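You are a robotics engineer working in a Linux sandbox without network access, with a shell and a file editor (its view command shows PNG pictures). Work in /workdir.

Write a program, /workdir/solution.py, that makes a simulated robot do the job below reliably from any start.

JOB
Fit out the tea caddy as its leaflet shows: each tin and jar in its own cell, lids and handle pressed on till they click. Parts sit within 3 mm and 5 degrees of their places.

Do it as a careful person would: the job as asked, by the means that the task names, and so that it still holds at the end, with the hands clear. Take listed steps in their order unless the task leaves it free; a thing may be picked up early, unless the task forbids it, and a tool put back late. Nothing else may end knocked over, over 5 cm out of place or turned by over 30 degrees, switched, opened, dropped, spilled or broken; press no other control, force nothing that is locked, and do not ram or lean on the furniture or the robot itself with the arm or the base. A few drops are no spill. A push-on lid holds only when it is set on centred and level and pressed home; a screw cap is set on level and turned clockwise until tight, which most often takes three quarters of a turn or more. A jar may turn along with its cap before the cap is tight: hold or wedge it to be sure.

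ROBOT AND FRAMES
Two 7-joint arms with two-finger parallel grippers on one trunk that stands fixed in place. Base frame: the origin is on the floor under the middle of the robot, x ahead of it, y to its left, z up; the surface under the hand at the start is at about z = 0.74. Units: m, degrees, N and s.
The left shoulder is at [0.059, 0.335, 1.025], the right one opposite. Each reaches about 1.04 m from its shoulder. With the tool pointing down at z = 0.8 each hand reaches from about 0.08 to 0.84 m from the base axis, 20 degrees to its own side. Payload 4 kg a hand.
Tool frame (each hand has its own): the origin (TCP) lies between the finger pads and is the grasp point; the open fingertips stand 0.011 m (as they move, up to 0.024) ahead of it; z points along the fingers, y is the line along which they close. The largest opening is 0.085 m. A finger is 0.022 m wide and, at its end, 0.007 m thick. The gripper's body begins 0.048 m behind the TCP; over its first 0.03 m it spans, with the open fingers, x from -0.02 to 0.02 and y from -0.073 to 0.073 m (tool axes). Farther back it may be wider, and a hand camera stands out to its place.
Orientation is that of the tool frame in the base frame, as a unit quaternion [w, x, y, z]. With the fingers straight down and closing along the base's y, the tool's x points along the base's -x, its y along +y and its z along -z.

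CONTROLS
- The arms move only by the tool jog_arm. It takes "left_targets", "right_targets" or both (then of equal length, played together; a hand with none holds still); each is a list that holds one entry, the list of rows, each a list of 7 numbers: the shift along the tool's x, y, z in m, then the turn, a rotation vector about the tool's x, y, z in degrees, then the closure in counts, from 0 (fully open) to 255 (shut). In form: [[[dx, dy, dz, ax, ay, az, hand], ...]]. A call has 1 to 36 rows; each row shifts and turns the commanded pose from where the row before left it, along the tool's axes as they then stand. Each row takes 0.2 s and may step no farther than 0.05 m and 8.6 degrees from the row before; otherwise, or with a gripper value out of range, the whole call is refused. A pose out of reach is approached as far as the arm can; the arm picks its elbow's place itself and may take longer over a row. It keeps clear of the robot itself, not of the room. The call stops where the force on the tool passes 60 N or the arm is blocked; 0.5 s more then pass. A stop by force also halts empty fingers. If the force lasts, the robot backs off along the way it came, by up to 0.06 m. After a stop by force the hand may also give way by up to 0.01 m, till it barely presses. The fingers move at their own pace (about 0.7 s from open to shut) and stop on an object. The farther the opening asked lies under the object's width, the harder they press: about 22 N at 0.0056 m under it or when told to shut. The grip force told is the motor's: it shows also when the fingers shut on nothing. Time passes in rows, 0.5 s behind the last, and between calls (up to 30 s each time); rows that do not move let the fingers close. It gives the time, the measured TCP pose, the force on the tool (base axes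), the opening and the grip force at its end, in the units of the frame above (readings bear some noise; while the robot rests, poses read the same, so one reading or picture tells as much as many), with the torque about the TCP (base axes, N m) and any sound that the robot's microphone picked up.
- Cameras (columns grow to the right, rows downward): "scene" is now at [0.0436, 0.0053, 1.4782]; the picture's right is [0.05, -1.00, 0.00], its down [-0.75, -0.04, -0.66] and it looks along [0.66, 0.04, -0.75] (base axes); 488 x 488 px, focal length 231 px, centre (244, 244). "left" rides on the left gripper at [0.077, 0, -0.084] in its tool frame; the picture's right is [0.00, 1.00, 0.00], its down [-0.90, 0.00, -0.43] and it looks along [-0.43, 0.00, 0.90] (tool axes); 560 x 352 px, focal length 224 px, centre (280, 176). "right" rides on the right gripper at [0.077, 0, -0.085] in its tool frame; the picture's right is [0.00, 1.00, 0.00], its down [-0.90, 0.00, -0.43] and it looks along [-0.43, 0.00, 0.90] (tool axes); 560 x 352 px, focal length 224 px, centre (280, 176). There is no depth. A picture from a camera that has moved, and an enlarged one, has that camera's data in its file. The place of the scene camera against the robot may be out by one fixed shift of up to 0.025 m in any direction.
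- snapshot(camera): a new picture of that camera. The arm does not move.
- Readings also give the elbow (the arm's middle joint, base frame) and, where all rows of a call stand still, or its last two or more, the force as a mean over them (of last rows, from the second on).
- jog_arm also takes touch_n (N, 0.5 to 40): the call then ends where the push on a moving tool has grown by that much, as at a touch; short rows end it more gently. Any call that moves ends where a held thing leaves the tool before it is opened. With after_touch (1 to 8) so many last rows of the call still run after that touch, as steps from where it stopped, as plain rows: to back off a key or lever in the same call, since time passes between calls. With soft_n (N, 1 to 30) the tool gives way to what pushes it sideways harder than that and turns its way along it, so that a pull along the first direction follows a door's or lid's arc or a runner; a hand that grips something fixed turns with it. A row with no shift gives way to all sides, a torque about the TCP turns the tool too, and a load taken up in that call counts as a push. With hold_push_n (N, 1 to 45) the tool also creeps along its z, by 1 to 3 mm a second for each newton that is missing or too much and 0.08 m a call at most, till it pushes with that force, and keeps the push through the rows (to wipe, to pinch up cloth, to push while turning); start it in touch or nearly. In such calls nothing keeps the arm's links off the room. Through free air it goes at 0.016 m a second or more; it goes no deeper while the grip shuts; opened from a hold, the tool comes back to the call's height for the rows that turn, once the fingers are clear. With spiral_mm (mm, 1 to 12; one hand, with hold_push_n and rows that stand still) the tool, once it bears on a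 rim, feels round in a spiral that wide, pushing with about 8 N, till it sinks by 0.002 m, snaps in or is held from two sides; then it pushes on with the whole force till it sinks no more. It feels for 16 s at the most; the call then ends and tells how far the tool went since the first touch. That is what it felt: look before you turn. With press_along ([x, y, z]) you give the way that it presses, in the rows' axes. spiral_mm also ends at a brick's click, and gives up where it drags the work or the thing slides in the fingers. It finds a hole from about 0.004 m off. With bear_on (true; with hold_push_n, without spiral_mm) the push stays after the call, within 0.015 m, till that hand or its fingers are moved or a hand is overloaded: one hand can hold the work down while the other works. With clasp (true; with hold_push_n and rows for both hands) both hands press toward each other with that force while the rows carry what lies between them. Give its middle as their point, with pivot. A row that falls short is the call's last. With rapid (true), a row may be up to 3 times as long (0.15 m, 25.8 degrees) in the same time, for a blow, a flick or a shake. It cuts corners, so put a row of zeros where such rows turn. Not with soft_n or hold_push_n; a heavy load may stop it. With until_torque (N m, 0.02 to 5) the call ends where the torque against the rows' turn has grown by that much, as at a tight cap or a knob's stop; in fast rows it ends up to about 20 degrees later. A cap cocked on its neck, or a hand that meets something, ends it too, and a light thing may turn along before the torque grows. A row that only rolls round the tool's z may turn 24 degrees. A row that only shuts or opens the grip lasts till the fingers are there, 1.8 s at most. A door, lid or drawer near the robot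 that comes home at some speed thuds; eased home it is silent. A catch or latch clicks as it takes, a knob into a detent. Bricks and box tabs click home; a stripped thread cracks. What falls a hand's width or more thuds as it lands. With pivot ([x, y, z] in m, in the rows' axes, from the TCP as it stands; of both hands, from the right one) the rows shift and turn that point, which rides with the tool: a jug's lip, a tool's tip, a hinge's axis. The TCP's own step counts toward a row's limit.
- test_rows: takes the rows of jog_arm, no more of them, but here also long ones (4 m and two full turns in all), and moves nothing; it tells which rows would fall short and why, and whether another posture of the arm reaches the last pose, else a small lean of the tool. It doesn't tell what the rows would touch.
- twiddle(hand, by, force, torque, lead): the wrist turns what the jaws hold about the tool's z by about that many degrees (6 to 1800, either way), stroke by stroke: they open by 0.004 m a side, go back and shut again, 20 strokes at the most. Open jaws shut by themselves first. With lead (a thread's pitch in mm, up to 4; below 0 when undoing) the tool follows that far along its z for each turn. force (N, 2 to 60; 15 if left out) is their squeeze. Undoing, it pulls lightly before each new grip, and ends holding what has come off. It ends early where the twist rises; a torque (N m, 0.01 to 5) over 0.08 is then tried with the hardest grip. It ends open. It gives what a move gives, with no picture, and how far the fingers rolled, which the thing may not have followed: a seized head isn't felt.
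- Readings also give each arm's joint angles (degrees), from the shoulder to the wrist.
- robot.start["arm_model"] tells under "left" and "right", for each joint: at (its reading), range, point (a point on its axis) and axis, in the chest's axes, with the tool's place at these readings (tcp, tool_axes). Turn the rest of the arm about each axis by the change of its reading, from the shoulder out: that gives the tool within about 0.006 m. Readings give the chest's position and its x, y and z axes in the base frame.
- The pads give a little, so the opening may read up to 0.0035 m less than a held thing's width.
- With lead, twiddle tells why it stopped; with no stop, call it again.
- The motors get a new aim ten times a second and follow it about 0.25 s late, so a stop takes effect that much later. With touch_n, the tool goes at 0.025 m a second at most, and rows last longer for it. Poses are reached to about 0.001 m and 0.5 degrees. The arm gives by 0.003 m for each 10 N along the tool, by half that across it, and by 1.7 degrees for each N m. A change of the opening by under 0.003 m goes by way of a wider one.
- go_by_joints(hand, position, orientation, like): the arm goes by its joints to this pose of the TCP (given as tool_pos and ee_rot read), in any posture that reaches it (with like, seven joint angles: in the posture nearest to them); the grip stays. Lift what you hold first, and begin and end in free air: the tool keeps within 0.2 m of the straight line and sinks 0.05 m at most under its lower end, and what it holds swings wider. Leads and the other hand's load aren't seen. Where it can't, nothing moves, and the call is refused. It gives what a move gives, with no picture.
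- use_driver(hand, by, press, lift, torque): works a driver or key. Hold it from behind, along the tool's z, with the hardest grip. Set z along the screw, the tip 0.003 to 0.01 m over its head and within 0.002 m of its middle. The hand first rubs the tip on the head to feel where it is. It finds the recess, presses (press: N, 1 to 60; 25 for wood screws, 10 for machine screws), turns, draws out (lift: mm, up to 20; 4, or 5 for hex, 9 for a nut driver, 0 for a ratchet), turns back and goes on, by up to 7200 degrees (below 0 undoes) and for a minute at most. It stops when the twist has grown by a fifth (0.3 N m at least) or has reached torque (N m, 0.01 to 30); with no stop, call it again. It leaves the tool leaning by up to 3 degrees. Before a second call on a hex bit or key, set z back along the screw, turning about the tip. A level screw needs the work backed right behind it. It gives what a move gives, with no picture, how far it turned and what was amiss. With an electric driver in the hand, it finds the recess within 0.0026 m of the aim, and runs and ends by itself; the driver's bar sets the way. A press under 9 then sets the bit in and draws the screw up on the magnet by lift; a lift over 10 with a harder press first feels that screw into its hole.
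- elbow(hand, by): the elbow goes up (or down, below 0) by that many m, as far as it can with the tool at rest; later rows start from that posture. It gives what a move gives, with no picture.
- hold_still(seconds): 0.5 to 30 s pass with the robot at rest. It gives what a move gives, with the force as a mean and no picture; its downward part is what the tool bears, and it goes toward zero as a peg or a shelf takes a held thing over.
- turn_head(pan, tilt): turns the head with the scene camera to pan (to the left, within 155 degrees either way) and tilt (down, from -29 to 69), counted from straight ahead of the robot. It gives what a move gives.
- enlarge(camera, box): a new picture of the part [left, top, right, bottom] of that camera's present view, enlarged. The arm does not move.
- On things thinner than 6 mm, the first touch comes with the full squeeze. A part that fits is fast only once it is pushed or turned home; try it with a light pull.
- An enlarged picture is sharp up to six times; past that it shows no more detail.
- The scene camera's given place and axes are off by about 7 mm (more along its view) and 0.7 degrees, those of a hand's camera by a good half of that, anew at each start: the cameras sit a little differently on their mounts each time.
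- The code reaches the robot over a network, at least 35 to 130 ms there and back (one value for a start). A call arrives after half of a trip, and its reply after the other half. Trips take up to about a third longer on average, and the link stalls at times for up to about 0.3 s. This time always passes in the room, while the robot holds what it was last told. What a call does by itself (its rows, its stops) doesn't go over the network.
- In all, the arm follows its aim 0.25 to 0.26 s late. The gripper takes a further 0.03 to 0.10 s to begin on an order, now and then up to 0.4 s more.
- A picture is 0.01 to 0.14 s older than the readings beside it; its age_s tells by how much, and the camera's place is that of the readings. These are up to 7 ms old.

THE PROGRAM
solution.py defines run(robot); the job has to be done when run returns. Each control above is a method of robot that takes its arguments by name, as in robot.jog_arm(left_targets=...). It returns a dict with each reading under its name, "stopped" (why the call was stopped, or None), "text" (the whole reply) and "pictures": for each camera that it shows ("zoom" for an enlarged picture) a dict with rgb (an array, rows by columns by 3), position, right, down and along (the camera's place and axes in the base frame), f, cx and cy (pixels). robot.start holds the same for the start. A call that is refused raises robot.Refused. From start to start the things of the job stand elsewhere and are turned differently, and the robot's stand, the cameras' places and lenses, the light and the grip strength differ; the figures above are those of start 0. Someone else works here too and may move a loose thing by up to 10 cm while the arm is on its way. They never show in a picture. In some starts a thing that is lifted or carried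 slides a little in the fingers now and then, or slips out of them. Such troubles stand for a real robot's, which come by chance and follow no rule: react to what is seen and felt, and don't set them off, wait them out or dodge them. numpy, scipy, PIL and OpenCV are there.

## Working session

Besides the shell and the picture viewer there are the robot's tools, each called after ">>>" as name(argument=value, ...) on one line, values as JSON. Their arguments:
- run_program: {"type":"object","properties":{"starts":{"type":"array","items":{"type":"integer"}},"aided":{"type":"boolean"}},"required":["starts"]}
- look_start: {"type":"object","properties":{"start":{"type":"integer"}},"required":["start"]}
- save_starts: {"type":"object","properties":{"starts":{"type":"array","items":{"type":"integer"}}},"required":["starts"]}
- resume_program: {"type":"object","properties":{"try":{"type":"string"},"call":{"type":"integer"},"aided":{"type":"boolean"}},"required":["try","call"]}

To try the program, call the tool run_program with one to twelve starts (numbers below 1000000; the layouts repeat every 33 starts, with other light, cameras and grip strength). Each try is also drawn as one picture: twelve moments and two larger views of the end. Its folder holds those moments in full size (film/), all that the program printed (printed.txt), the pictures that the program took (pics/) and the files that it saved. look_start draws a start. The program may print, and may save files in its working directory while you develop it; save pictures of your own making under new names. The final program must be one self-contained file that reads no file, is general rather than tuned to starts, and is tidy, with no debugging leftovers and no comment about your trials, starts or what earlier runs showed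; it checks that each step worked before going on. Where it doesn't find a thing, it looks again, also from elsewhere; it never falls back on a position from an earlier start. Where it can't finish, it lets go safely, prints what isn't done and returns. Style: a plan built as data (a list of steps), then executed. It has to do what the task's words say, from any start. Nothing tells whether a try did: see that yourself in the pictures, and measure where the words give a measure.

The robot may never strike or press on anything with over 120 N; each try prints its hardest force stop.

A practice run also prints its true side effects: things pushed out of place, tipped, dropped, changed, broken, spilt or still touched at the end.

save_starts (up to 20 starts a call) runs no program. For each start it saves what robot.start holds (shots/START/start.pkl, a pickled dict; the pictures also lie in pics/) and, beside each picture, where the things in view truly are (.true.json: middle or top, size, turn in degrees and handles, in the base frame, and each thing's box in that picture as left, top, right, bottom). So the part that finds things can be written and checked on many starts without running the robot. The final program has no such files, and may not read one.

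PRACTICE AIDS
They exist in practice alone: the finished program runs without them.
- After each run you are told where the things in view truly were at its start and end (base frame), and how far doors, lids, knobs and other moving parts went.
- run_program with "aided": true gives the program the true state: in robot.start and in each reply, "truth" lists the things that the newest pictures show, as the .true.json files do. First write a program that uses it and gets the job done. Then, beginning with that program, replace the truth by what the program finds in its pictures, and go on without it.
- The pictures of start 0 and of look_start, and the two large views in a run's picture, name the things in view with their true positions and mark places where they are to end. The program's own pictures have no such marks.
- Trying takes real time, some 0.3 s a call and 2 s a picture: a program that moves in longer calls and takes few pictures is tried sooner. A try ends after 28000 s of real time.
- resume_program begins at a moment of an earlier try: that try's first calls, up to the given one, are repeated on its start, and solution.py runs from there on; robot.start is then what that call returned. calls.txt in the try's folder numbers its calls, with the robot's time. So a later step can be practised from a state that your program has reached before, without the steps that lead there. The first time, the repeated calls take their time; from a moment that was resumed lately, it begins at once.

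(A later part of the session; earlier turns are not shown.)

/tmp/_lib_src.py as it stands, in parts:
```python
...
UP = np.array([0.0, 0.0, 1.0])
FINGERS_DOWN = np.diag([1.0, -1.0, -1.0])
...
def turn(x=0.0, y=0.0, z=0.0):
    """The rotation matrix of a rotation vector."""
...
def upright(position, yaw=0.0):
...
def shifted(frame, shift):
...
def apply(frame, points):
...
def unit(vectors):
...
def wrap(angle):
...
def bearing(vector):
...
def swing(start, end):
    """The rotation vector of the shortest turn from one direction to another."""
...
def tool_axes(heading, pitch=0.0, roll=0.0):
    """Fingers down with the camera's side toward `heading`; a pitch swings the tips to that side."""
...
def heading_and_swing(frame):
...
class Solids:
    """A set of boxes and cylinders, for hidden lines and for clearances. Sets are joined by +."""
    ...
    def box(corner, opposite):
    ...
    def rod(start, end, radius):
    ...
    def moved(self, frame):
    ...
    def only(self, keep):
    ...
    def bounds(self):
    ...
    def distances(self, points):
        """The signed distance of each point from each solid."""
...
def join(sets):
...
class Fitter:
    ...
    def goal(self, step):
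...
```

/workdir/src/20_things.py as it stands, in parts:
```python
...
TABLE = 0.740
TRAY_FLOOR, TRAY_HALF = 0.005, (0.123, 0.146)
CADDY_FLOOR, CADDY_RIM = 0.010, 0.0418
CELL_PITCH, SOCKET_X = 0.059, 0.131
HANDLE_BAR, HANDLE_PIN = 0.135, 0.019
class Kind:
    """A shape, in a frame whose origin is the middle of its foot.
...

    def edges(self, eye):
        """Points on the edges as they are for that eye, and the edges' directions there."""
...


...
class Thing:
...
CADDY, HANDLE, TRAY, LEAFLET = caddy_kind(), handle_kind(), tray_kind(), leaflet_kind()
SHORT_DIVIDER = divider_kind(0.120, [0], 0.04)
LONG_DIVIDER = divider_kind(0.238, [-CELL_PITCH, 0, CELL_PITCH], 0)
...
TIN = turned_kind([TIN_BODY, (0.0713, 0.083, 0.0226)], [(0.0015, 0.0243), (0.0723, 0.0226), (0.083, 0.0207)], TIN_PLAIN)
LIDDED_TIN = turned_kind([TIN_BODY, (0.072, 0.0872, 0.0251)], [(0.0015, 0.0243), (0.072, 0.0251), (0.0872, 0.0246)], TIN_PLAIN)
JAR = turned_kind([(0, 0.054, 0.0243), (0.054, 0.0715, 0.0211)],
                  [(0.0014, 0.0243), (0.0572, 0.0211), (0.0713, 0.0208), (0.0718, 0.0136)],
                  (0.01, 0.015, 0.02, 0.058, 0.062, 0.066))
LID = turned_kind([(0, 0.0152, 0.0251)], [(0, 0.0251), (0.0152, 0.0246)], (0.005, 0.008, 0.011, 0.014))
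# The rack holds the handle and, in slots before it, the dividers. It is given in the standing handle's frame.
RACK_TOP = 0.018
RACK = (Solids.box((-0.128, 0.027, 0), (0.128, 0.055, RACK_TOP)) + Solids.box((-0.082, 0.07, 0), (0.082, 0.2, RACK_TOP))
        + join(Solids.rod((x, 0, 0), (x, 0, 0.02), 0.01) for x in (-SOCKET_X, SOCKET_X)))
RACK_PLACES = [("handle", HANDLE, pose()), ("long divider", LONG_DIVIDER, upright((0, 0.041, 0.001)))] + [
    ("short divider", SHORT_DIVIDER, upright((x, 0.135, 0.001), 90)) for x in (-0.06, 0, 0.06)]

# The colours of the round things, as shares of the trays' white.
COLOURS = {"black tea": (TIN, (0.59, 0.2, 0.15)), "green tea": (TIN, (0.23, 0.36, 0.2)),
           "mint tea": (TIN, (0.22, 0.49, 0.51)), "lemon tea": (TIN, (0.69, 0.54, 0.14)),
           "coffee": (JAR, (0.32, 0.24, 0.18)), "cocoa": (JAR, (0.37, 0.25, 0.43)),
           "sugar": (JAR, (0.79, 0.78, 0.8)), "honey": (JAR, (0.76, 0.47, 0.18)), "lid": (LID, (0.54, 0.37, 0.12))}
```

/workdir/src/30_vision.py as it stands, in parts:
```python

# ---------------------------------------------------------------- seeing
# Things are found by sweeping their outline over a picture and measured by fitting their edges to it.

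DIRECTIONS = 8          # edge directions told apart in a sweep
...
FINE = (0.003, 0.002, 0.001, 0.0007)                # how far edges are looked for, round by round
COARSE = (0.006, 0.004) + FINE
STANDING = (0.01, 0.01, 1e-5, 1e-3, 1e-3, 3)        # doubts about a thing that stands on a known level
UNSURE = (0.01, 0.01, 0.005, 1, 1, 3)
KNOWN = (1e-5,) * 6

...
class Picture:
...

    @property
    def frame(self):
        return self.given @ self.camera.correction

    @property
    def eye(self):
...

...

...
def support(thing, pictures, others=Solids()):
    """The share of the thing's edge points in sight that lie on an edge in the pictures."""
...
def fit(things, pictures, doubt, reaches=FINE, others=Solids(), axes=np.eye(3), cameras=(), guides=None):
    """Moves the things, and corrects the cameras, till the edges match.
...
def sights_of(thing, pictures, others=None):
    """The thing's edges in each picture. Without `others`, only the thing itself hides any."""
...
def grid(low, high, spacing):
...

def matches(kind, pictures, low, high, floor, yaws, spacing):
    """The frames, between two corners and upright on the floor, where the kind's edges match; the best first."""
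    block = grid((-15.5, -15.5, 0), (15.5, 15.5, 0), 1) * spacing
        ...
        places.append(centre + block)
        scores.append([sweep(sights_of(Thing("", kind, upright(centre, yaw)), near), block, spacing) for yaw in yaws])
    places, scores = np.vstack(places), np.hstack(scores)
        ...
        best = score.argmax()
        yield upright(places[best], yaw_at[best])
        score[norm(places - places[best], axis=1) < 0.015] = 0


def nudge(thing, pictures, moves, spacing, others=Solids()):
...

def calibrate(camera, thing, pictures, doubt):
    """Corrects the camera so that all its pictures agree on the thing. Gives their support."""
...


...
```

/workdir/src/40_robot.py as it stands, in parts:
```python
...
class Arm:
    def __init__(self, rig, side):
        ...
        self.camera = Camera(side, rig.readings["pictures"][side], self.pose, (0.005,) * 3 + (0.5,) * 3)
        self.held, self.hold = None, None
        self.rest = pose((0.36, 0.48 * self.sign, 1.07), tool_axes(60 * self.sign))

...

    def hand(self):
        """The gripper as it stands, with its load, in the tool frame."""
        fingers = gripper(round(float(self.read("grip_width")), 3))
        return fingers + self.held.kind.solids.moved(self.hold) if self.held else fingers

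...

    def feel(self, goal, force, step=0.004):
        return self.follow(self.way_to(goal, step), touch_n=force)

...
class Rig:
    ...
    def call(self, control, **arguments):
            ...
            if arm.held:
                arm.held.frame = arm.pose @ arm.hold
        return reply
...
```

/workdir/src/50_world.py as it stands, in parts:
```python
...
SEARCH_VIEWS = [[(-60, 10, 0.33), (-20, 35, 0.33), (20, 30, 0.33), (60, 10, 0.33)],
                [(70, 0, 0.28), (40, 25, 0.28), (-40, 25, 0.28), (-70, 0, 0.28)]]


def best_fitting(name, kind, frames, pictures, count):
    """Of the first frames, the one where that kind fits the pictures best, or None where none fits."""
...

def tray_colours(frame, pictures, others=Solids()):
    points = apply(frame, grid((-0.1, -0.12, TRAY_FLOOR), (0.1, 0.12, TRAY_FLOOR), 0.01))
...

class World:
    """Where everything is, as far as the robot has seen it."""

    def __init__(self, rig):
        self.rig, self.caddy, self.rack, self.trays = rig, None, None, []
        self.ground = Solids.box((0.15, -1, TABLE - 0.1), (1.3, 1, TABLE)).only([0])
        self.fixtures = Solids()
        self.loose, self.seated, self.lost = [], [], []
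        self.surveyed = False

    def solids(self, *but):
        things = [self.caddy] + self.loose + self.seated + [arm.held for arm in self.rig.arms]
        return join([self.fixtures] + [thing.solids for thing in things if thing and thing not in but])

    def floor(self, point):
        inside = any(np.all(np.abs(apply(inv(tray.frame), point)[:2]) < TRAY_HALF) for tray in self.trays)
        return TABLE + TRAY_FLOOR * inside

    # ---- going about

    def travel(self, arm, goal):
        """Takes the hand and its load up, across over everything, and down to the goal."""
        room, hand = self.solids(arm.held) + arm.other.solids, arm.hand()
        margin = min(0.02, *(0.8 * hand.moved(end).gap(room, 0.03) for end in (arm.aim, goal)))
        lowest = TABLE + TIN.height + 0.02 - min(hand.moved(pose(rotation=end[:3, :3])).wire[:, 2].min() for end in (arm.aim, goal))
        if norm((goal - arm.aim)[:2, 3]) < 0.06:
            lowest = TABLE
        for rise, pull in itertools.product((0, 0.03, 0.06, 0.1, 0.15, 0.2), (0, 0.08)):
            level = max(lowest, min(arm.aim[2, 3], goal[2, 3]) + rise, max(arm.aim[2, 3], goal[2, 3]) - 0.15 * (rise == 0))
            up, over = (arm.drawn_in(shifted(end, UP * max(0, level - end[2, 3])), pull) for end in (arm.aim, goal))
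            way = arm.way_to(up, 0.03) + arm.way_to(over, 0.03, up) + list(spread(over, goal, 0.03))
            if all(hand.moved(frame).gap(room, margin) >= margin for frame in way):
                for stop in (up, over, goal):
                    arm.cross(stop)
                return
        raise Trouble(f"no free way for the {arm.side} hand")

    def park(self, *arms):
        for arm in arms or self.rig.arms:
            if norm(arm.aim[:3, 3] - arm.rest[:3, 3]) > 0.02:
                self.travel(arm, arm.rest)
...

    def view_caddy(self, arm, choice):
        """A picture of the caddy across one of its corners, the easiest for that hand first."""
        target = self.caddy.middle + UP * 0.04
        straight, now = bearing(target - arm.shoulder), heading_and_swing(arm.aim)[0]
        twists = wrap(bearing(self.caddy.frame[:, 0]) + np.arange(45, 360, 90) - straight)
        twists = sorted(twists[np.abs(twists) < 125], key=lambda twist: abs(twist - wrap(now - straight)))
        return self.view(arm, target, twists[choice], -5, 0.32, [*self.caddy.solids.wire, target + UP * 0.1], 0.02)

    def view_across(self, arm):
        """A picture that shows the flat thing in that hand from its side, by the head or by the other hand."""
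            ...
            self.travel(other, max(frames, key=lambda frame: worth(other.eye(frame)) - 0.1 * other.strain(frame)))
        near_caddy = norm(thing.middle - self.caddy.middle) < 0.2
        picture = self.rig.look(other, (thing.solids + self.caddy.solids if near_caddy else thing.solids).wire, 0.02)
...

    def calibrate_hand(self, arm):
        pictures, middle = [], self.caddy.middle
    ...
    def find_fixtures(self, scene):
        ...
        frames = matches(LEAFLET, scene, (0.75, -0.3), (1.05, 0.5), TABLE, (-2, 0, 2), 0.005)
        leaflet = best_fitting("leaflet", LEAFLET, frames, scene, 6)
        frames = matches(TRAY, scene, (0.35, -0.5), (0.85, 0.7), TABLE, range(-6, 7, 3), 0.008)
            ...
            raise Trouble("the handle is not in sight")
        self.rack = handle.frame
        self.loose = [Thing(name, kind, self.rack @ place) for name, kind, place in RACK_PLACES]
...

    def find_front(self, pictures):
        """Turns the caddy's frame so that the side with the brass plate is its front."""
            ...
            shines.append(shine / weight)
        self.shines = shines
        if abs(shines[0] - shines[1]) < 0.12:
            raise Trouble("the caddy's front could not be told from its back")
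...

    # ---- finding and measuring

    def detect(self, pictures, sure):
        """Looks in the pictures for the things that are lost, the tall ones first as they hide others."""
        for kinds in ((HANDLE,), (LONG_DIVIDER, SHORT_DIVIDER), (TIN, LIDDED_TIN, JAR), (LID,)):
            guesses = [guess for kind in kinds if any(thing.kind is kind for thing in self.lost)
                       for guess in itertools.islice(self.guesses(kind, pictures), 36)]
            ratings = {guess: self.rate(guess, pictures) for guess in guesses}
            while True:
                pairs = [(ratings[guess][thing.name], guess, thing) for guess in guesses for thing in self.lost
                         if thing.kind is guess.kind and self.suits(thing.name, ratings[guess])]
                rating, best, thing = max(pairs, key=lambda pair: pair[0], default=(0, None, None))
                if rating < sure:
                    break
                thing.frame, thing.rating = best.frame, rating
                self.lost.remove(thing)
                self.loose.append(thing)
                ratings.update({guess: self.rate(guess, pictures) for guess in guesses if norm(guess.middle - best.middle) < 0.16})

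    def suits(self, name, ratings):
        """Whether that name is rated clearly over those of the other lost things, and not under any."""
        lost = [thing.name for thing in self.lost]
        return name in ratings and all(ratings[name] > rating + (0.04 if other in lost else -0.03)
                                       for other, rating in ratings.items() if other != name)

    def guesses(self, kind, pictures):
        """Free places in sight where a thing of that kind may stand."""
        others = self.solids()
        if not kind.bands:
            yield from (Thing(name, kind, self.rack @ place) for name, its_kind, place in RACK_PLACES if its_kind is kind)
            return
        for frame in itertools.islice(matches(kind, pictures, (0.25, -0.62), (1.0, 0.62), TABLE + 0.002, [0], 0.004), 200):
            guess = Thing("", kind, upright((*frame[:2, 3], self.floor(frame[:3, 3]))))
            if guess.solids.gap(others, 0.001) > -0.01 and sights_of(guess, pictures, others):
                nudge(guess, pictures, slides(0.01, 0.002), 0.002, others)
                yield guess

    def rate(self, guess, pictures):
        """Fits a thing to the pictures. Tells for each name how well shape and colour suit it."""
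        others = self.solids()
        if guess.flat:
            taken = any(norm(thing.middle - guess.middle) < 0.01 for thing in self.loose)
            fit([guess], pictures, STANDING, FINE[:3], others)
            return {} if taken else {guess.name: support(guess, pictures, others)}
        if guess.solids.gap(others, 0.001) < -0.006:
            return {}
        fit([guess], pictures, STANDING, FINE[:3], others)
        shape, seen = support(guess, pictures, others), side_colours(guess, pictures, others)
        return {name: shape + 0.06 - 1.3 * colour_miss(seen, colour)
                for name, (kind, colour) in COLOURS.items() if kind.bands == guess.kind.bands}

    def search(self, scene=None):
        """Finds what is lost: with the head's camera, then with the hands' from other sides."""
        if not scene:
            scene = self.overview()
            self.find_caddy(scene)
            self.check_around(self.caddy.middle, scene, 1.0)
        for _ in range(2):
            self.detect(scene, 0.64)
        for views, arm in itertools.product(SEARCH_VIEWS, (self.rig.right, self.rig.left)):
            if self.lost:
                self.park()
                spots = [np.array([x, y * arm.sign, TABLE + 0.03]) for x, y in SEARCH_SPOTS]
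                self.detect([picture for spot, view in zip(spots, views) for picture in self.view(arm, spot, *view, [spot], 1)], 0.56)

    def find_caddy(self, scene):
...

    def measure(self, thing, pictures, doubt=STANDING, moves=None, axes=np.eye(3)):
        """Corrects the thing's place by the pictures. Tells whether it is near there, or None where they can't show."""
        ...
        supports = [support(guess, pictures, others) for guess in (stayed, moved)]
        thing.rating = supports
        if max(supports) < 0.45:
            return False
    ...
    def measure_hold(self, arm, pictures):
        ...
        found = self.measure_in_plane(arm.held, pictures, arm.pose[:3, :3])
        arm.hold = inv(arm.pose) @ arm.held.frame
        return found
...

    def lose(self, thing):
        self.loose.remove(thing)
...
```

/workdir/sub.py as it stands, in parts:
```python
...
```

```bash
cd /workdir && python - <<'E'
from sub import sub
# ---- things
sub('src/20_things.py','''RACK = (Solids.box((-0.128, 0.027, 0), (0.128, 0.055, RACK_TOP)) + Solids.box((-0.082, 0.07, 0), (0.082, 0.2, RACK_TOP))
        + join(Solids.rod((x, 0, 0), (x, 0, 0.02), 0.01) for x in (-SOCKET_X, SOCKET_X)))''',
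'''RACK = Kind(Solids.box((-0.128, 0.027, 0), (0.128, 0.055, RACK_TOP)) + Solids.box((-0.082, 0.07, 0), (0.082, 0.2, RACK_TOP))
            + join(Solids.rod((x, 0, 0), (x, 0, 0.02), 0.01) for x in (-SOCKET_X, SOCKET_X)))''')
sub('src/20_things.py','RACK_TOP = 0.018','RACK_TOP = 0.0175')
sub('src/20_things.py','''# The colours of the round''','''# The ways in which a thing may come to rest after a fall, other than those in which it is put out.
FALLEN = {TIN: [turn(y=90)], LIDDED_TIN: [turn(y=90)], JAR: [turn(y=90)], LID: [turn(x=180), turn(y=90)],
          SHORT_DIVIDER: [turn(x=90), turn()], LONG_DIVIDER: [turn(x=90), turn()], HANDLE: [turn(x=88)]}

# The colours of the round''')
sub('src/20_things.py','''    def edges(self, eye):''','''    def resting(self, rotation):
        """The frame in which it lies, turned like that, on the level with its middle over the origin."""
        middle = rotation @ UP * self.height / 2
        return pose((-middle[0], -middle[1], -(self.solids.wire @ rotation[2]).min()), rotation)

    def edges(self, eye):''')
# ---- vision
sub('src/30_vision.py','''def matches(kind, pictures, low, high, floor, yaws, spacing):
    """The frames, between two corners and upright on the floor, where the kind's edges match; the best first."""''',
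'''def matches(kind, pictures, low, high, floor, yaws, spacing, stance=pose()):
    """The frames, between two corners and in that stance on the floor, where the kind's edges match; the best first."""''')
sub('src/30_vision.py','Thing("", kind, upright(centre, yaw)), near)','Thing("", kind, upright(centre, yaw) @ stance), near)')
sub('src/30_vision.py','yield upright(places[best], yaw_at[best])','yield upright(places[best], yaw_at[best]) @ stance')
sub('src/30_vision.py','KNOWN = (1e-5,) * 6','KNOWN, FREE = (1e-5,) * 6, (0.01, 0.01, 0.01, 10, 10, 10)')
sub('src/30_vision.py','''def calibrate(''','''def fit_freely(thing, pictures, others):
    """Fits a thing that may lie on or lean against something, from coarse to fine."""
    for spacing, angle in ((0.005, 9), (0.005, 9), (0.003, 5), (0.002, 3)):
        turns = [turn(*vector) for vector in grid((-angle,) * 3, (angle,) * 3, angle)]
        nudge(thing, pictures, (grid((-3,) * 3, (3,) * 3, 1) * spacing, turns), spacing, others)
    fit([thing], pictures, FREE, COARSE, others)


def calibrate(''')
# ---- robot
sub('src/40_robot.py','self.held, self.hold = None, None','self.held, self.hold, self.way_out = None, None, []')
sub('src/40_robot.py','self.held.kind.solids.moved(self.hold)','self.held.kind.solids.moved(self.hold.frame)')
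sub('src/40_robot.py','arm.held.frame = arm.pose @ arm.hold','arm.held.frame = arm.pose @ arm.hold.frame')
sub('src/40_robot.py','''    def feel(self''','''    def leave(self):
        """Goes what is left of the way out, which is noted wherever the hand goes in among things."""
        while self.way_out:
            self.move(self.way_out[0], 0.008)
            self.way_out.pop(0)

    def feel(self''')
sub('src/40_robot.py','''    def hand(self):''','''    @property
    def empty(self):
        return self.read("grip_width") < 0.6 * self.hold.width

    def hand(self):''')
E
python - <<'E'
s=open('/workdir/src/50_world.py').read()
def cut(a,b): 
    i=s.index(a); return s[i:s.index(b,i)]
head=cut('\n\n# ------','class World:')
head=head.replace('''                [(70, 0, 0.28), (40, 25, 0.28), (-40, 25, 0.28), (-70, 0, 0.28)]]
''','''                [(70, 0, 0.28), (40, 25, 0.28), (-40, 25, 0.28), (-70, 0, 0.28)]]
CLOSE_VIEWS = [(-75, -10, 0.27), (0, 30, 0.27), (75, -10, 0.27)]
TABLE_LOW, TABLE_HIGH = np.array([0.25, -0.62]), np.array([1.0, 0.62])
''')
new=head+'''class World:
    """Where everything is, as far as the robot has seen it."""

    def __init__(self, rig):
        self.rig, self.surveyed = rig, False
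        self.caddy, self.rack, self.leaflet, self.trays, self.fence = None, None, None, [], Solids()
        self.loose, self.seated, self.lost = [], [], []

    def solids(self, *but):
        things = [self.caddy, self.rack, self.leaflet, *self.trays, *self.loose, *self.seated, *(arm.held for arm in self.rig.arms)]
        return join([self.fence] + [thing.solids for thing in things if thing and thing not in but])

    def ground(self):
        table = Solids.box((0.15, -1, TABLE - 0.1), (1.3, 1, TABLE)).only([0])
        return join([table, CADDY_BOTTOM.moved(self.caddy.frame)] + [TRAY_BOTTOM.moved(tray.frame) for tray in self.trays])

    def floor(self, point):
        ground = self.ground()
        under = ground.distances([(*point[:2], TABLE + 0.001)])[:, 0] < 0
        return ground.bounds()[1][under, 2].max(initial=TABLE)

    def in_rack(self, thing):
        return thing in self.loose and any(kind is thing.kind and np.allclose(self.rack.frame @ place, thing.frame, atol=1e-4)
                                           for _, kind, place in RACK_PLACES)

    def shift(self, thing, frame):
        """Moves a thing together with those that go with it."""
        group = [thing]
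        if thing is self.caddy:
            group += self.seated
        elif thing is self.rack or self.in_rack(thing):
            tray = min(self.trays, key=lambda tray: norm(tray.middle - self.rack.middle))
            group = [self.rack, tray, *filter(self.in_rack, self.loose)]
        change = frame @ inv(thing.frame)
        for part in group:
            part.frame = change @ part.frame

    def lose(self, thing):
        self.loose.remove(thing)
        self.lost.append(thing)

'''+cut('    # ---- going about','    def view_caddy')+'''    def view_caddy(self, arm, choice):
        """A picture of the caddy across one of its corners, the easiest for that hand first."""
        target = self.caddy.middle + UP * 0.04
        straight, now = bearing(target - arm.shoulder), heading_and_swing(arm.aim)[0]
        twists = wrap(bearing(self.caddy.frame[:, 0]) + np.arange(45, 360, 90) - straight)
        twists = sorted(twists[np.abs(twists) < 125], key=lambda twist: abs(twist - wrap(now - straight)))
        return self.view(arm, target, twists[choice], -5, 0.32, [*self.caddy.solids.wire, target + UP * 0.1], 0.02)

'''+cut('    def view_across','        near_caddy = ')+'''        if norm(thing.middle - self.caddy.middle) > 0.2:
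            return [self.rig.look(other, thing.solids.wire, 0.02)]
        return [self.aligned(self.rig.look(other, (thing.solids + self.caddy.solids).wire, 0.02))]

    def aligned(self, picture):
        """The picture, with its camera's place made to agree with where the caddy is known to be."""
        known = self.caddy.frame
        if self.measure(self.caddy, [picture]):
            picture.given = known @ inv(self.caddy.frame) @ picture.given
            self.shift(self.caddy, known)
        return picture

    # ---- the first survey

    def survey(self):
        """Corrects the cameras on the caddy, and finds everything."""
        self.loose, scene = [], self.overview()
        frames = matches(CADDY, scene, (0.3, -0.3), (0.8, 0.45), TABLE, range(0, 180, 4), 0.008)
        for frame in itertools.islice(frames, 3):
            self.caddy, self.rig.head.correction = Thing("caddy", CADDY, frame), pose()
            if calibrate(self.rig.head, self.caddy, scene, STANDING) > 0.7:
                break
        else:
            raise Trouble("the caddy is not in sight")
        self.find_fixtures(scene)
        seen = {arm: self.calibrate_hand(arm) for arm in (self.rig.right, self.rig.left)}
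        if calibrate(self.rig.head, self.caddy, scene, KNOWN) < 0.7:
            raise Trouble("the head's camera does not show the caddy where the hand's does")
        self.find_fixtures(scene)
        self.find_front(scene + seen[self.rig.left] + seen[self.rig.right])
        for pictures in (scene, *seen.values()):
            self.balance_white(pictures)
        self.lost = [Thing(name, kind, None) for name, (kind, _) in COLOURS.items() for _ in range(4 if kind is LID else 1)]
        self.surveyed = True
        self.search(scene)

'''+cut('    def calibrate_hand','        self.rack = handle.frame').replace('leaflet = best','self.leaflet = leaflet = best')+'''        self.rack = Thing("rack", RACK, handle.frame)
        self.loose = [Thing(name, kind, handle.frame @ place) for name, kind, place in RACK_PLACES]
        far, left = leaflet.frame[0, 3] + 0.06, max(tray.middle[1] for tray in self.trays) + TRAY_HALF[1] + 0.1
        fence = Solids.box((far, -1, TABLE), (far + 0.1, 1, 1.6)) + Solids.box((0, left, TABLE), (far, left + 0.1, 1.6))
        self.fence = fence.only([0, 1])

'''+cut('    def find_front','    # ---- finding and measuring').replace('        self.shines = shines\n','')+'''    # ---- finding

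    def search(self, scene=None):
        """Finds what is lost: with the head's camera, then with the hands' from other sides."""
        if not scene:
            scene = self.overview()
            self.review(scene)
        for _ in range(2):
            self.detect(scene, 0.64)
        self.detect_fallen(scene, 0.2)
        for views, arm in itertools.product(SEARCH_VIEWS, (self.rig.right, self.rig.left)):
            if self.lost:
                self.park()
                spots = [np.array([x, y * arm.sign, TABLE + 0.03]) for x, y in SEARCH_SPOTS]
                pictures = [picture for spot, view in zip(spots, views) for picture in self.view(arm, spot, *view, [spot], 1)]
                self.detect(pictures, 0.56)
                self.detect_fallen(pictures, 0.35)

    def review(self, scene):
        """Follows the caddy and the rack to where they are now, and checks on all loose things."""
        if not self.measure(self.caddy, scene) and not self.follow(self.caddy, CADDY, scene):
            raise Trouble("the caddy is not in sight")
        self.check(self.loose, scene)
        if any(thing.kind is HANDLE for thing in self.lost):
            self.follow(self.rack, HANDLE, scene)

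    def follow(self, thing, kind, scene):
        """Moves the thing to where, some way off, the pictures show that kind. Tells whether they do."""
        place, yaws = thing.frame[:3, 3], bearing(thing.frame[:, 0]) + np.arange(-60, 61, 3)
        found = best_fitting("", kind, matches(kind, scene, place - 0.13, place + 0.13, place[2], yaws, 0.005), scene, 4)
        if found:
            self.shift(thing, found.frame)
        return bool(found)

'''+cut('    def detect(self','    def guesses').replace('thing.frame, thing.rating = best.frame, rating','thing.frame = best.frame')+'''    def guesses(self, kind, pictures):
        """Free places in sight where a thing of that kind may stand."""
        others = self.solids()
        if not kind.bands:
            yield from (Thing(name, kind, self.rack.frame @ place) for name, its_kind, place in RACK_PLACES if its_kind is kind)
            return
        for frame in itertools.islice(matches(kind, pictures, TABLE_LOW, TABLE_HIGH, TABLE + 0.002, [0], 0.004), 200):
            guess = Thing("", kind, upright((*frame[:2, 3], self.floor(frame[:3, 3]))))
            if guess.solids.gap(others, 0.001) > -0.01 and sights_of(guess, pictures, others):
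                nudge(guess, pictures, slides(0.01, 0.002), 0.002, others)
                yield guess

    def rate(self, guess, pictures):
        """Fits a thing on its level to the pictures. Tells for each name how well shape and colour suit it."""
        others = self.solids()
        if guess.solids.gap(others, 0.001) < -0.006 and not guess.flat:
            return {}
        if guess.flat and any(norm(thing.middle - guess.middle) < 0.01 for thing in self.loose + self.seated):
            return {}
        fitted = replace(guess) if guess.flat else guess
        fit([fitted], pictures, STANDING, FINE[:3], others)
        return ratings_of(fitted, pictures, others)

    def detect_fallen(self, pictures, reach):
        """Looks for each lost thing, lying or standing on anything, around where it was last."""
        for thing in [thing for thing in self.lost if thing.frame is not None]:
            for guess in self.fallen_guesses(thing, pictures, reach)[:2]:
                if self.examine(guess):
                    thing.frame = guess.frame
                    self.lost.remove(thing)
                    self.loose.append(thing)
                    break

    def fallen_guesses(self, thing, pictures, reach):
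        kind, others, ratings = thing.kind, self.solids(), {}
        low, high = np.maximum(thing.middle[:2] - reach, TABLE_LOW), np.minimum(thing.middle[:2] + reach, TABLE_HIGH)
        step = np.degrees(0.007 / norm(np.ptp(kind.solids.wire, axis=0) / 2))
        for rotation in FALLEN[kind] + [turn()] * (not thing.flat):
            yaws = [0] if abs(rotation[2, 2]) > 0.9 and not thing.flat else np.arange(0, 360, step)
            for frame in itertools.islice(matches(kind, pictures, low, high, TABLE + 0.01, yaws, 0.005, kind.resting(rotation)), 25):
                guess = self.bedded(replace(thing, frame=frame), pictures[0].eye)
                nudge(guess, pictures, slides(0.009, 0.003, (-step, -step / 2, 0, step / 2, step)), 0.003, others)
                fit([guess], pictures, STANDING, FINE[:3], others)
                ratings[guess] = ratings_of(guess, pictures, others)[thing.name]
        return sorted((guess for guess in ratings if ratings[guess] > 0.35), key=ratings.get, reverse=True)

    def bedded(self, thing, eye):
        """The thing, moved along the line of sight to the lowest place where it lies free."""
        room, toward = self.solids() + self.ground(), (eye - thing.middle) / (eye - thing.middle)[2]
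        for rise in np.arange(-0.01, 0.1, 0.0025):
            raised = replace(thing, frame=shifted(thing.frame, toward * rise))
            if raised.solids.gap(room, 0.001) > -0.0015:
                return raised
        return thing

    def examine(self, guess):
        """Looks closely, from several sides, at a thing that may have fallen. Tells whether it is there."""
        arm, others = min(self.rig.arms, key=lambda arm: norm(guess.middle - arm.shoulder)), self.solids()
        self.park(arm.other)
        pictures = [picture for view in CLOSE_VIEWS for picture in self.view(arm, guess.middle, *view, guess.solids.wire, 0.04)]
        about = pose(guess.middle, guess.frame[:3, :3])
        ratings = {}
        for flip in (turn(), turn(x=180)) if pictures else ():
            level = replace(guess, frame=about @ pose(rotation=flip) @ inv(about) @ guess.frame)
            tilted = replace(level)
            nudge(level, pictures, slides(0.012, 0.003, range(-8, 9, 2)), 0.003, others)
            fit([level], pictures, STANDING, others=others)
            fit_freely(tilted, pictures, others)
            ratings.update({found: ratings_of(found, pictures, others)[guess.name] + bonus for found, bonus in ((level, 0.04), (tilted, 0))})
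        if max(ratings.values(), default=0) < 0.55:
            return False
        guess.frame = max(ratings, key=ratings.get).frame
        return True

    # ---- measuring

'''+cut('    def measure(self','    def lose(self').replace('        thing.rating = supports\n','').replace('arm.hold = inv(arm.pose) @ arm.held.frame','arm.hold = replace(arm.hold, frame=inv(arm.pose) @ arm.held.frame)')+'''    def check(self, things, pictures):
        """Measures loose things. Those that are not where they were count as lost. Tells whether all are there."""
        missing = len(self.lost)
        for thing in sorted(things, key=lambda thing: norm(thing.middle - pictures[0].eye)):
            if self.measure(thing, pictures) is False:
                self.lose(thing)
        return len(self.lost) == missing
'''
new=new.replace('''def tray_colours(''','''def ratings_of(thing, pictures, others):
    """For each name that a thing of its kind may have, how well its shape and colour in the pictures suit it."""
    shape = support(thing, pictures, others)
    if thing.flat:
        return {thing.name: shape}
    seen = side_colours(thing, pictures, others)
    return {name: shape + 0.06 - 1.3 * colour_miss(seen, colour)
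            for name, (kind, colour) in COLOURS.items() if kind.bands == thing.kind.bands}


def tray_colours(''',1)
open('/workdir/src/50_world.py','w').write(new)
from sub import sub
sub('src/20_things.py','''SHORT_DIVIDER = divider_kind''','''CADDY_BOTTOM = Solids.box((-0.124, -0.065, 0), (0.124, 0.065, CADDY_FLOOR)).only([0])
TRAY_BOTTOM = Solids.box((*np.negative(TRAY_HALF), 0), (*TRAY_HALF, TRAY_FLOOR)).only([0])
SHORT_DIVIDER = divider_kind''')
E
cat > src/60_grasps.py <<'E'


# ---------------------------------------------------------------- choosing grasps

PAD_POINT = 0.006       # how far behind the fingertips a thing is meant to be pinched
LEAST_GAP = 0.002       # between the hand and what it is not to touch
# The long divider stands so near the handle that the hand has to come a little askew.
SKEWS = [(0, 0, 0)] + [(a * roll, 0, b * yaw) for roll, yaw in ((3, 2), (3, 4)) for a in (1, -1) for b in (1, -1)]
MEETING_PLACES = [(0.5, 0, 1.0), (0.6, 0, 1.0), (0.42, 0, 0.98)]


@dataclass
class Hold:
    """A way of having a part between the pads."""
    cost: float
    frame: np.ndarray   # the part's frame in the tool frame
    pinch: np.ndarray   # the point midway between the pads' contacts, in the part's frame
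    width: float        # the opening that the gripper reads on it
    opening: float      # the opening with which the fingers come to it
    depth: float        # how far the fingertips reach past the pinch


@dataclass
class Handling:
    """How a kind of part is gripped and set in."""
    holds: list
    turns: range        # turns about its axis that leave it the same
    entry: float        # how high over its seat it meets the opening
    force: float        # the push that seats it
    clicks: bool = False


@dataclass
class Grasp:
    cost: float
    arm: Arm
    hold: Hold
    tool: np.ndarray    # the tool's pose
    exit: tuple = ()    # the shifts by which a picked thing is drawn out
    taker: object = None    # the grasp of the hand that takes the thing over


def holds(width, opening, height, pitches, rolls=(0,), places=(0,), depth=PAD_POINT):
    """Holds at a height, which may depend on the pitch, and at places along the part, with the fingers leaning."""
    found = []
    for x, pitch, roll in itertools.product(places, pitches, rolls):
        pinch = np.array([x, 0, height(pitch) if callable(height) else height])
        tool = pose(pinch, tool_axes(0, pitch, roll)) @ pose(UP * (depth - finger_tip(width)))
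        cost = 20 * abs(x) + min(abs(pitch) / 25, 3) ** 2 + 0.3 * (pitch < 0) + min(abs(roll) / 15, 3) ** 2
        found.append(Hold(cost, inv(tool), pinch, width, opening, depth))
    return found


def tips_at(height):
    """The height of the pinch, for each pitch, at which the fingers' foremost corner is at that height."""
    def pinch(pitch):
        cosine, sine = np.cos(np.radians(pitch)), np.sin(np.radians(pitch))
        return height + PAD_POINT * cosine + np.copysign(0.011 * sine, cosine)
    return pinch


ROUND, HALF_TURN, SIDEWAYS = range(0, 360, 15), range(0, 360, 180), (90, -90)
PITCHES = (0, 12, -12, 24, -24, 36, -36, 48)
STEEP = PITCHES + (-48, 60, -60, 72, -72)
LYING_BARREL = holds(0.0483, 0.066, 0.022, (90, -90, 110, -110), depth=0.008)

# Each kind's first holds are for a part that stands; the further ones are for one that has fallen.
HANDLING = {
    SHORT_DIVIDER: Handling(holds(0.0045, 0.022, tips_at(0.021), PITCHES)
                            + holds(0.0396, 0.054, 0.02, [0], SIDEWAYS, (-0.044, -0.032, 0.032, 0.044), 0.0014),
                            HALF_TURN, 0.032, 7),
    LONG_DIVIDER: Handling(holds(0.0045, 0.018, tips_at(0.021), PITCHES + (52, 56, 62), places=(0, -0.0295, 0.0295))
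                           + holds(0.0396, 0.054, 0.02, [0], SIDEWAYS, (-0.04, -0.02, 0.02, 0.04), 0.0014),
                           HALF_TURN, 0.04, 7),
    TIN: Handling(holds(0.0483, 0.063, tips_at(0.051), STEEP) + LYING_BARREL, ROUND, 0.04, 5),
    LIDDED_TIN: Handling(holds(0.0503, 0.065, tips_at(0.075), STEEP) + LYING_BARREL, ROUND, 0.04, 5),
    JAR: Handling(holds(0.0425, 0.057, tips_at(0.0575), STEEP) + LYING_BARREL, ROUND, 0.04, 5),
    LID: Handling(holds(0.0503, 0.065, tips_at(0.003), STEEP) + holds(0.0503, 0.065, tips_at(0.0122), (135, -135, 120, -120)),
                  ROUND, 0.011, 14, True),
    HANDLE: Handling(holds(0.0196, 0.04, HANDLE_BAR, (0, 12, -12, 24, -24), (0, 10, -10, 20, -20), depth=0.01)
                     + holds(0.0196, 0.04, HANDLE_BAR, (0, 15, -15), SIDEWAYS, (-0.032, 0.032), 0.005),
                     HALF_TURN, HANDLE_PIN, 25, True),
}


def cheapest(grasps):
    return min(filter(None, grasps), key=lambda grasp: grasp.cost, default=None)


def backed(tool, length):
    return tool @ pose(-UP * length)


def squared(kind, hold, frame):
    """The hold on a thing that was in that frame, as the flat pads force it to be when they close."""
    if kind in (SHORT_DIVIDER, LONG_DIVIDER):
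        axis = frame[:3, np.abs(frame[1, :3]).argmax()]
        change = swing(axis, axis * (0, 1, 0))
    else:
        axis = frame[:3, 0 if kind is HANDLE else 2]
        change = swing(axis, axis * (1, 0, 1))
    return replace(hold, frame=pose(apply(frame, hold.pinch) * (1, 0, 1), turn(*change) @ frame[:3, :3]) @ pose(-hold.pinch))


class Planner:
    """Each of picking, placing, relaying and passing gives the best grasp of its sort for an arm and a hold, or None."""

    def __init__(self, world):
        self.world, self.arms = world, world.rig.arms

    def judge(self, options, thing):
        """The cheapest of the options, each a grasp with the (solids, poses) that have to be free for it."""
        room, ground, best = self.world.solids(thing), self.world.ground(), None
        for grasp, needs in sorted(options, key=lambda option: option[0].cost):
            if best and grasp.cost > best.cost:
                break
            gap = 0.012
            for solids in (solids.moved(frame) for solids, frames in needs for frame in frames):
                gap = solids.gap(room, gap)
                if gap < LEAST_GAP or solids.gap(ground, LEAST_GAP) < LEAST_GAP:
                    break
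            else:
                best = cheapest([best, replace(grasp, cost=grasp.cost + (0.012 - gap) ** 2 * 4e4)])
        return best

    def choose(self, thing, *uses, arms=None):
        """The cheapest arm and hold for all the uses, each (method, frame). Gives the first use's grasp."""
        best = None
        for hold, arm in itertools.product(sorted(HANDLING[thing.kind].holds, key=lambda hold: hold.cost), arms or self.arms):
            if best and hold.cost + 1 > best.cost:
                break
            grasps = list(itertools.takewhile(bool, (use(arm, thing, frame, hold) for use, frame in uses)))
            if len(grasps) == len(uses):
                best = cheapest([best, replace(grasps[0], cost=hold.cost + sum(grasp.cost for grasp in grasps))])
        return best

    def picking(self, arm, thing, frame, hold):
        """Picking the thing up from the frame."""
        options, tight = [], thing.kind is LONG_DIVIDER
        for yaw, skew in itertools.product(HANDLING[thing.kind].turns, SKEWS if tight else SKEWS[:1]):
            tool = frame @ upright(hold.pinch * (np.cos(np.radians(yaw)), 0, 1)) @ pose(rotation=turn(*skew) @ turn(z=yaw))
            tool = tool @ pose(-hold.pinch) @ inv(hold.frame)
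            cost = arm.strain(tool) + (norm(skew) / 3) ** 2 + (0 if thing.flat else (tool[2, 1] / 0.1) ** 2)
            aside = [(UP * 0.024, UP * 0.024 + side * tool[:3, 1], UP * 0.05 + 1.5 * side * tool[:3, 1]) for side in (-0.04, 0.04)]
            for exit in [(UP * 0.03, UP * 0.06)] + aside * tight:
                way_in, way_out = [backed(tool, length) for length in (0, 0.02, 0.04)], [shifted(tool, shift) for shift in exit]
                if tool[2, 2] < -0.2 and all(map(arm.reaches, (tool, way_in[-1], way_out[-1]))):
                    needs = [(gripper(hold.opening), way_in), (gripper(hold.width), way_out)]
                    options.append((Grasp(cost + len(exit) / 2, arm, hold, tool, exit), needs))
        return self.judge(options, thing)

    def placing(self, arm, thing, frame, hold, turns=None):
        """Setting the thing down at the frame."""
        handling, options = HANDLING[thing.kind], []
        for yaw in turns or handling.turns:
            tool = frame @ upright((0, 0, 0), yaw) @ inv(hold.frame)
            way = [shifted(tool, UP * height) for height in (0, 0.015, 0.03, handling.entry + 0.02)]
            if tool[2, 2] < -0.2 and arm.reaches(way[0]) and arm.reaches(way[-1]):
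                options.append((Grasp(arm.strain(tool), arm, hold, tool), [(gripper(hold.width + 0.007), way)]))
        return self.judge(options, thing)

    def free_spots(self, thing, near):
        """Free and level places for the thing, on the table or across the rack, the nearest first."""
        room, yaws = self.world.solids(thing), range(0, 180, 30) if thing.flat else [0]
        frames = [upright(point + UP * self.world.floor(point), yaw)
                  for point in grid((0.33, -0.42, 0), (0.74, 0.56, 0), 0.04) for yaw in yaws]
        if thing.kind is LONG_DIVIDER:
            frames += [self.world.rack.frame @ upright((0, y, RACK_TOP), yaw) for y in (0.115, 0.135) for yaw in (0, -9, 9)]
        for frame in sorted(frames, key=lambda frame: norm((frame[:3, 3] - near)[:2])):
            lift = UP * 0.025 * (frame[2, 3] > TABLE + RACK_TOP)
            if thing.kind.solids.moved(shifted(frame, lift)).gap(room, 0.02) >= 0.02:
                yield frame

    def relaying(self, arm, thing, goal, hold):
        """Standing the thing on a spot from which it can be taken again for the goal."""
        if hold.frame[2, 2] > -0.2 or thing.kind is HANDLE:
            return None
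        place, near, found = self.choose(thing, (self.placing, goal)), (2 * thing.middle + goal[:3, 3]) / 3, []
        for spot in itertools.islice(self.free_spots(thing, near), 150) if place else ():
            detour = 10 * norm((spot[:3, 3] - near)[:2])
            if found and (len(found) > 12 or detour + 2 > cheapest(found).cost):
                break
            down = self.placing(arm, thing, spot, hold)
            up = down and self.picking(place.arm, thing, spot, place.hold)
            if up:
                found.append(replace(down, cost=down.cost + up.cost + detour))
        return cheapest(found)

    def passing(self, arm, thing, goal, hold):
        """Holding the thing out to the other hand, which takes it in a hold that suits the goal."""
        handling, best = HANDLING[thing.kind], None
        for taken in sorted(handling.holds, key=lambda hold: hold.cost):
            if best and taken.cost + 2 > best.cost:
                break
            for yaw in handling.turns[::1 if thing.flat else 2] if self.placing(arm.other, thing, goal, taken) else ():
                taker = hold.frame @ upright((0, 0, 0), yaw) @ inv(taken.frame)
                ways = [backed(taker, length) for length in (0, 0.03, 0.06, 0.1)] + [pose(UP * 0.03) @ taker]
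                gap = min(gripper(taken.opening).moved(frame).gap(gripper(hold.opening), 0.012) for frame in ways)
                if gap > 0.004:
                    best = cheapest([best, self.meeting(arm, thing, hold, Grasp(taken.cost + (0.012 - gap) * 400, arm.other, taken, taker))])
        return best

    def meeting(self, arm, thing, hold, taker):
        """Where the hands meet, given the taker's pose in the giver's frame: each leans in from its own side."""
        between, apart = unit(UP + taker.tool[:3, 2]), unit(UP - taker.tool[:3, 2])
        axes = np.array([np.cross(between, apart) * arm.sign, apart * arm.sign, between])
        options, load = [], gripper(hold.width) + thing.kind.solids.moved(hold.frame)
        for place, yaw, lean_out in itertools.product(MEETING_PLACES, (0, -20, 20, -40, 40), (0, 20, -20)):
            give = pose(place, turn(z=yaw) @ turn(y=-lean_out) @ FINGERS_DOWN @ (axes * [[np.linalg.det(axes)], [1], [1]]))
            take = give @ taker.tool
            if all(one.reaches(backed(tool, length)) for one, tool in ((arm, give), (arm.other, take)) for length in (0, 0.1)):
                cost = taker.cost + arm.strain(give) + arm.other.strain(take) + (yaw / 40) ** 2
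                grasp = Grasp(cost, arm, hold, give, taker=replace(taker, tool=take))
                options.append((grasp, [(load, [give]), (gripper(taker.hold.opening), [take])]))
        return self.judge(options, thing)
E
```

```text
(no output)
```

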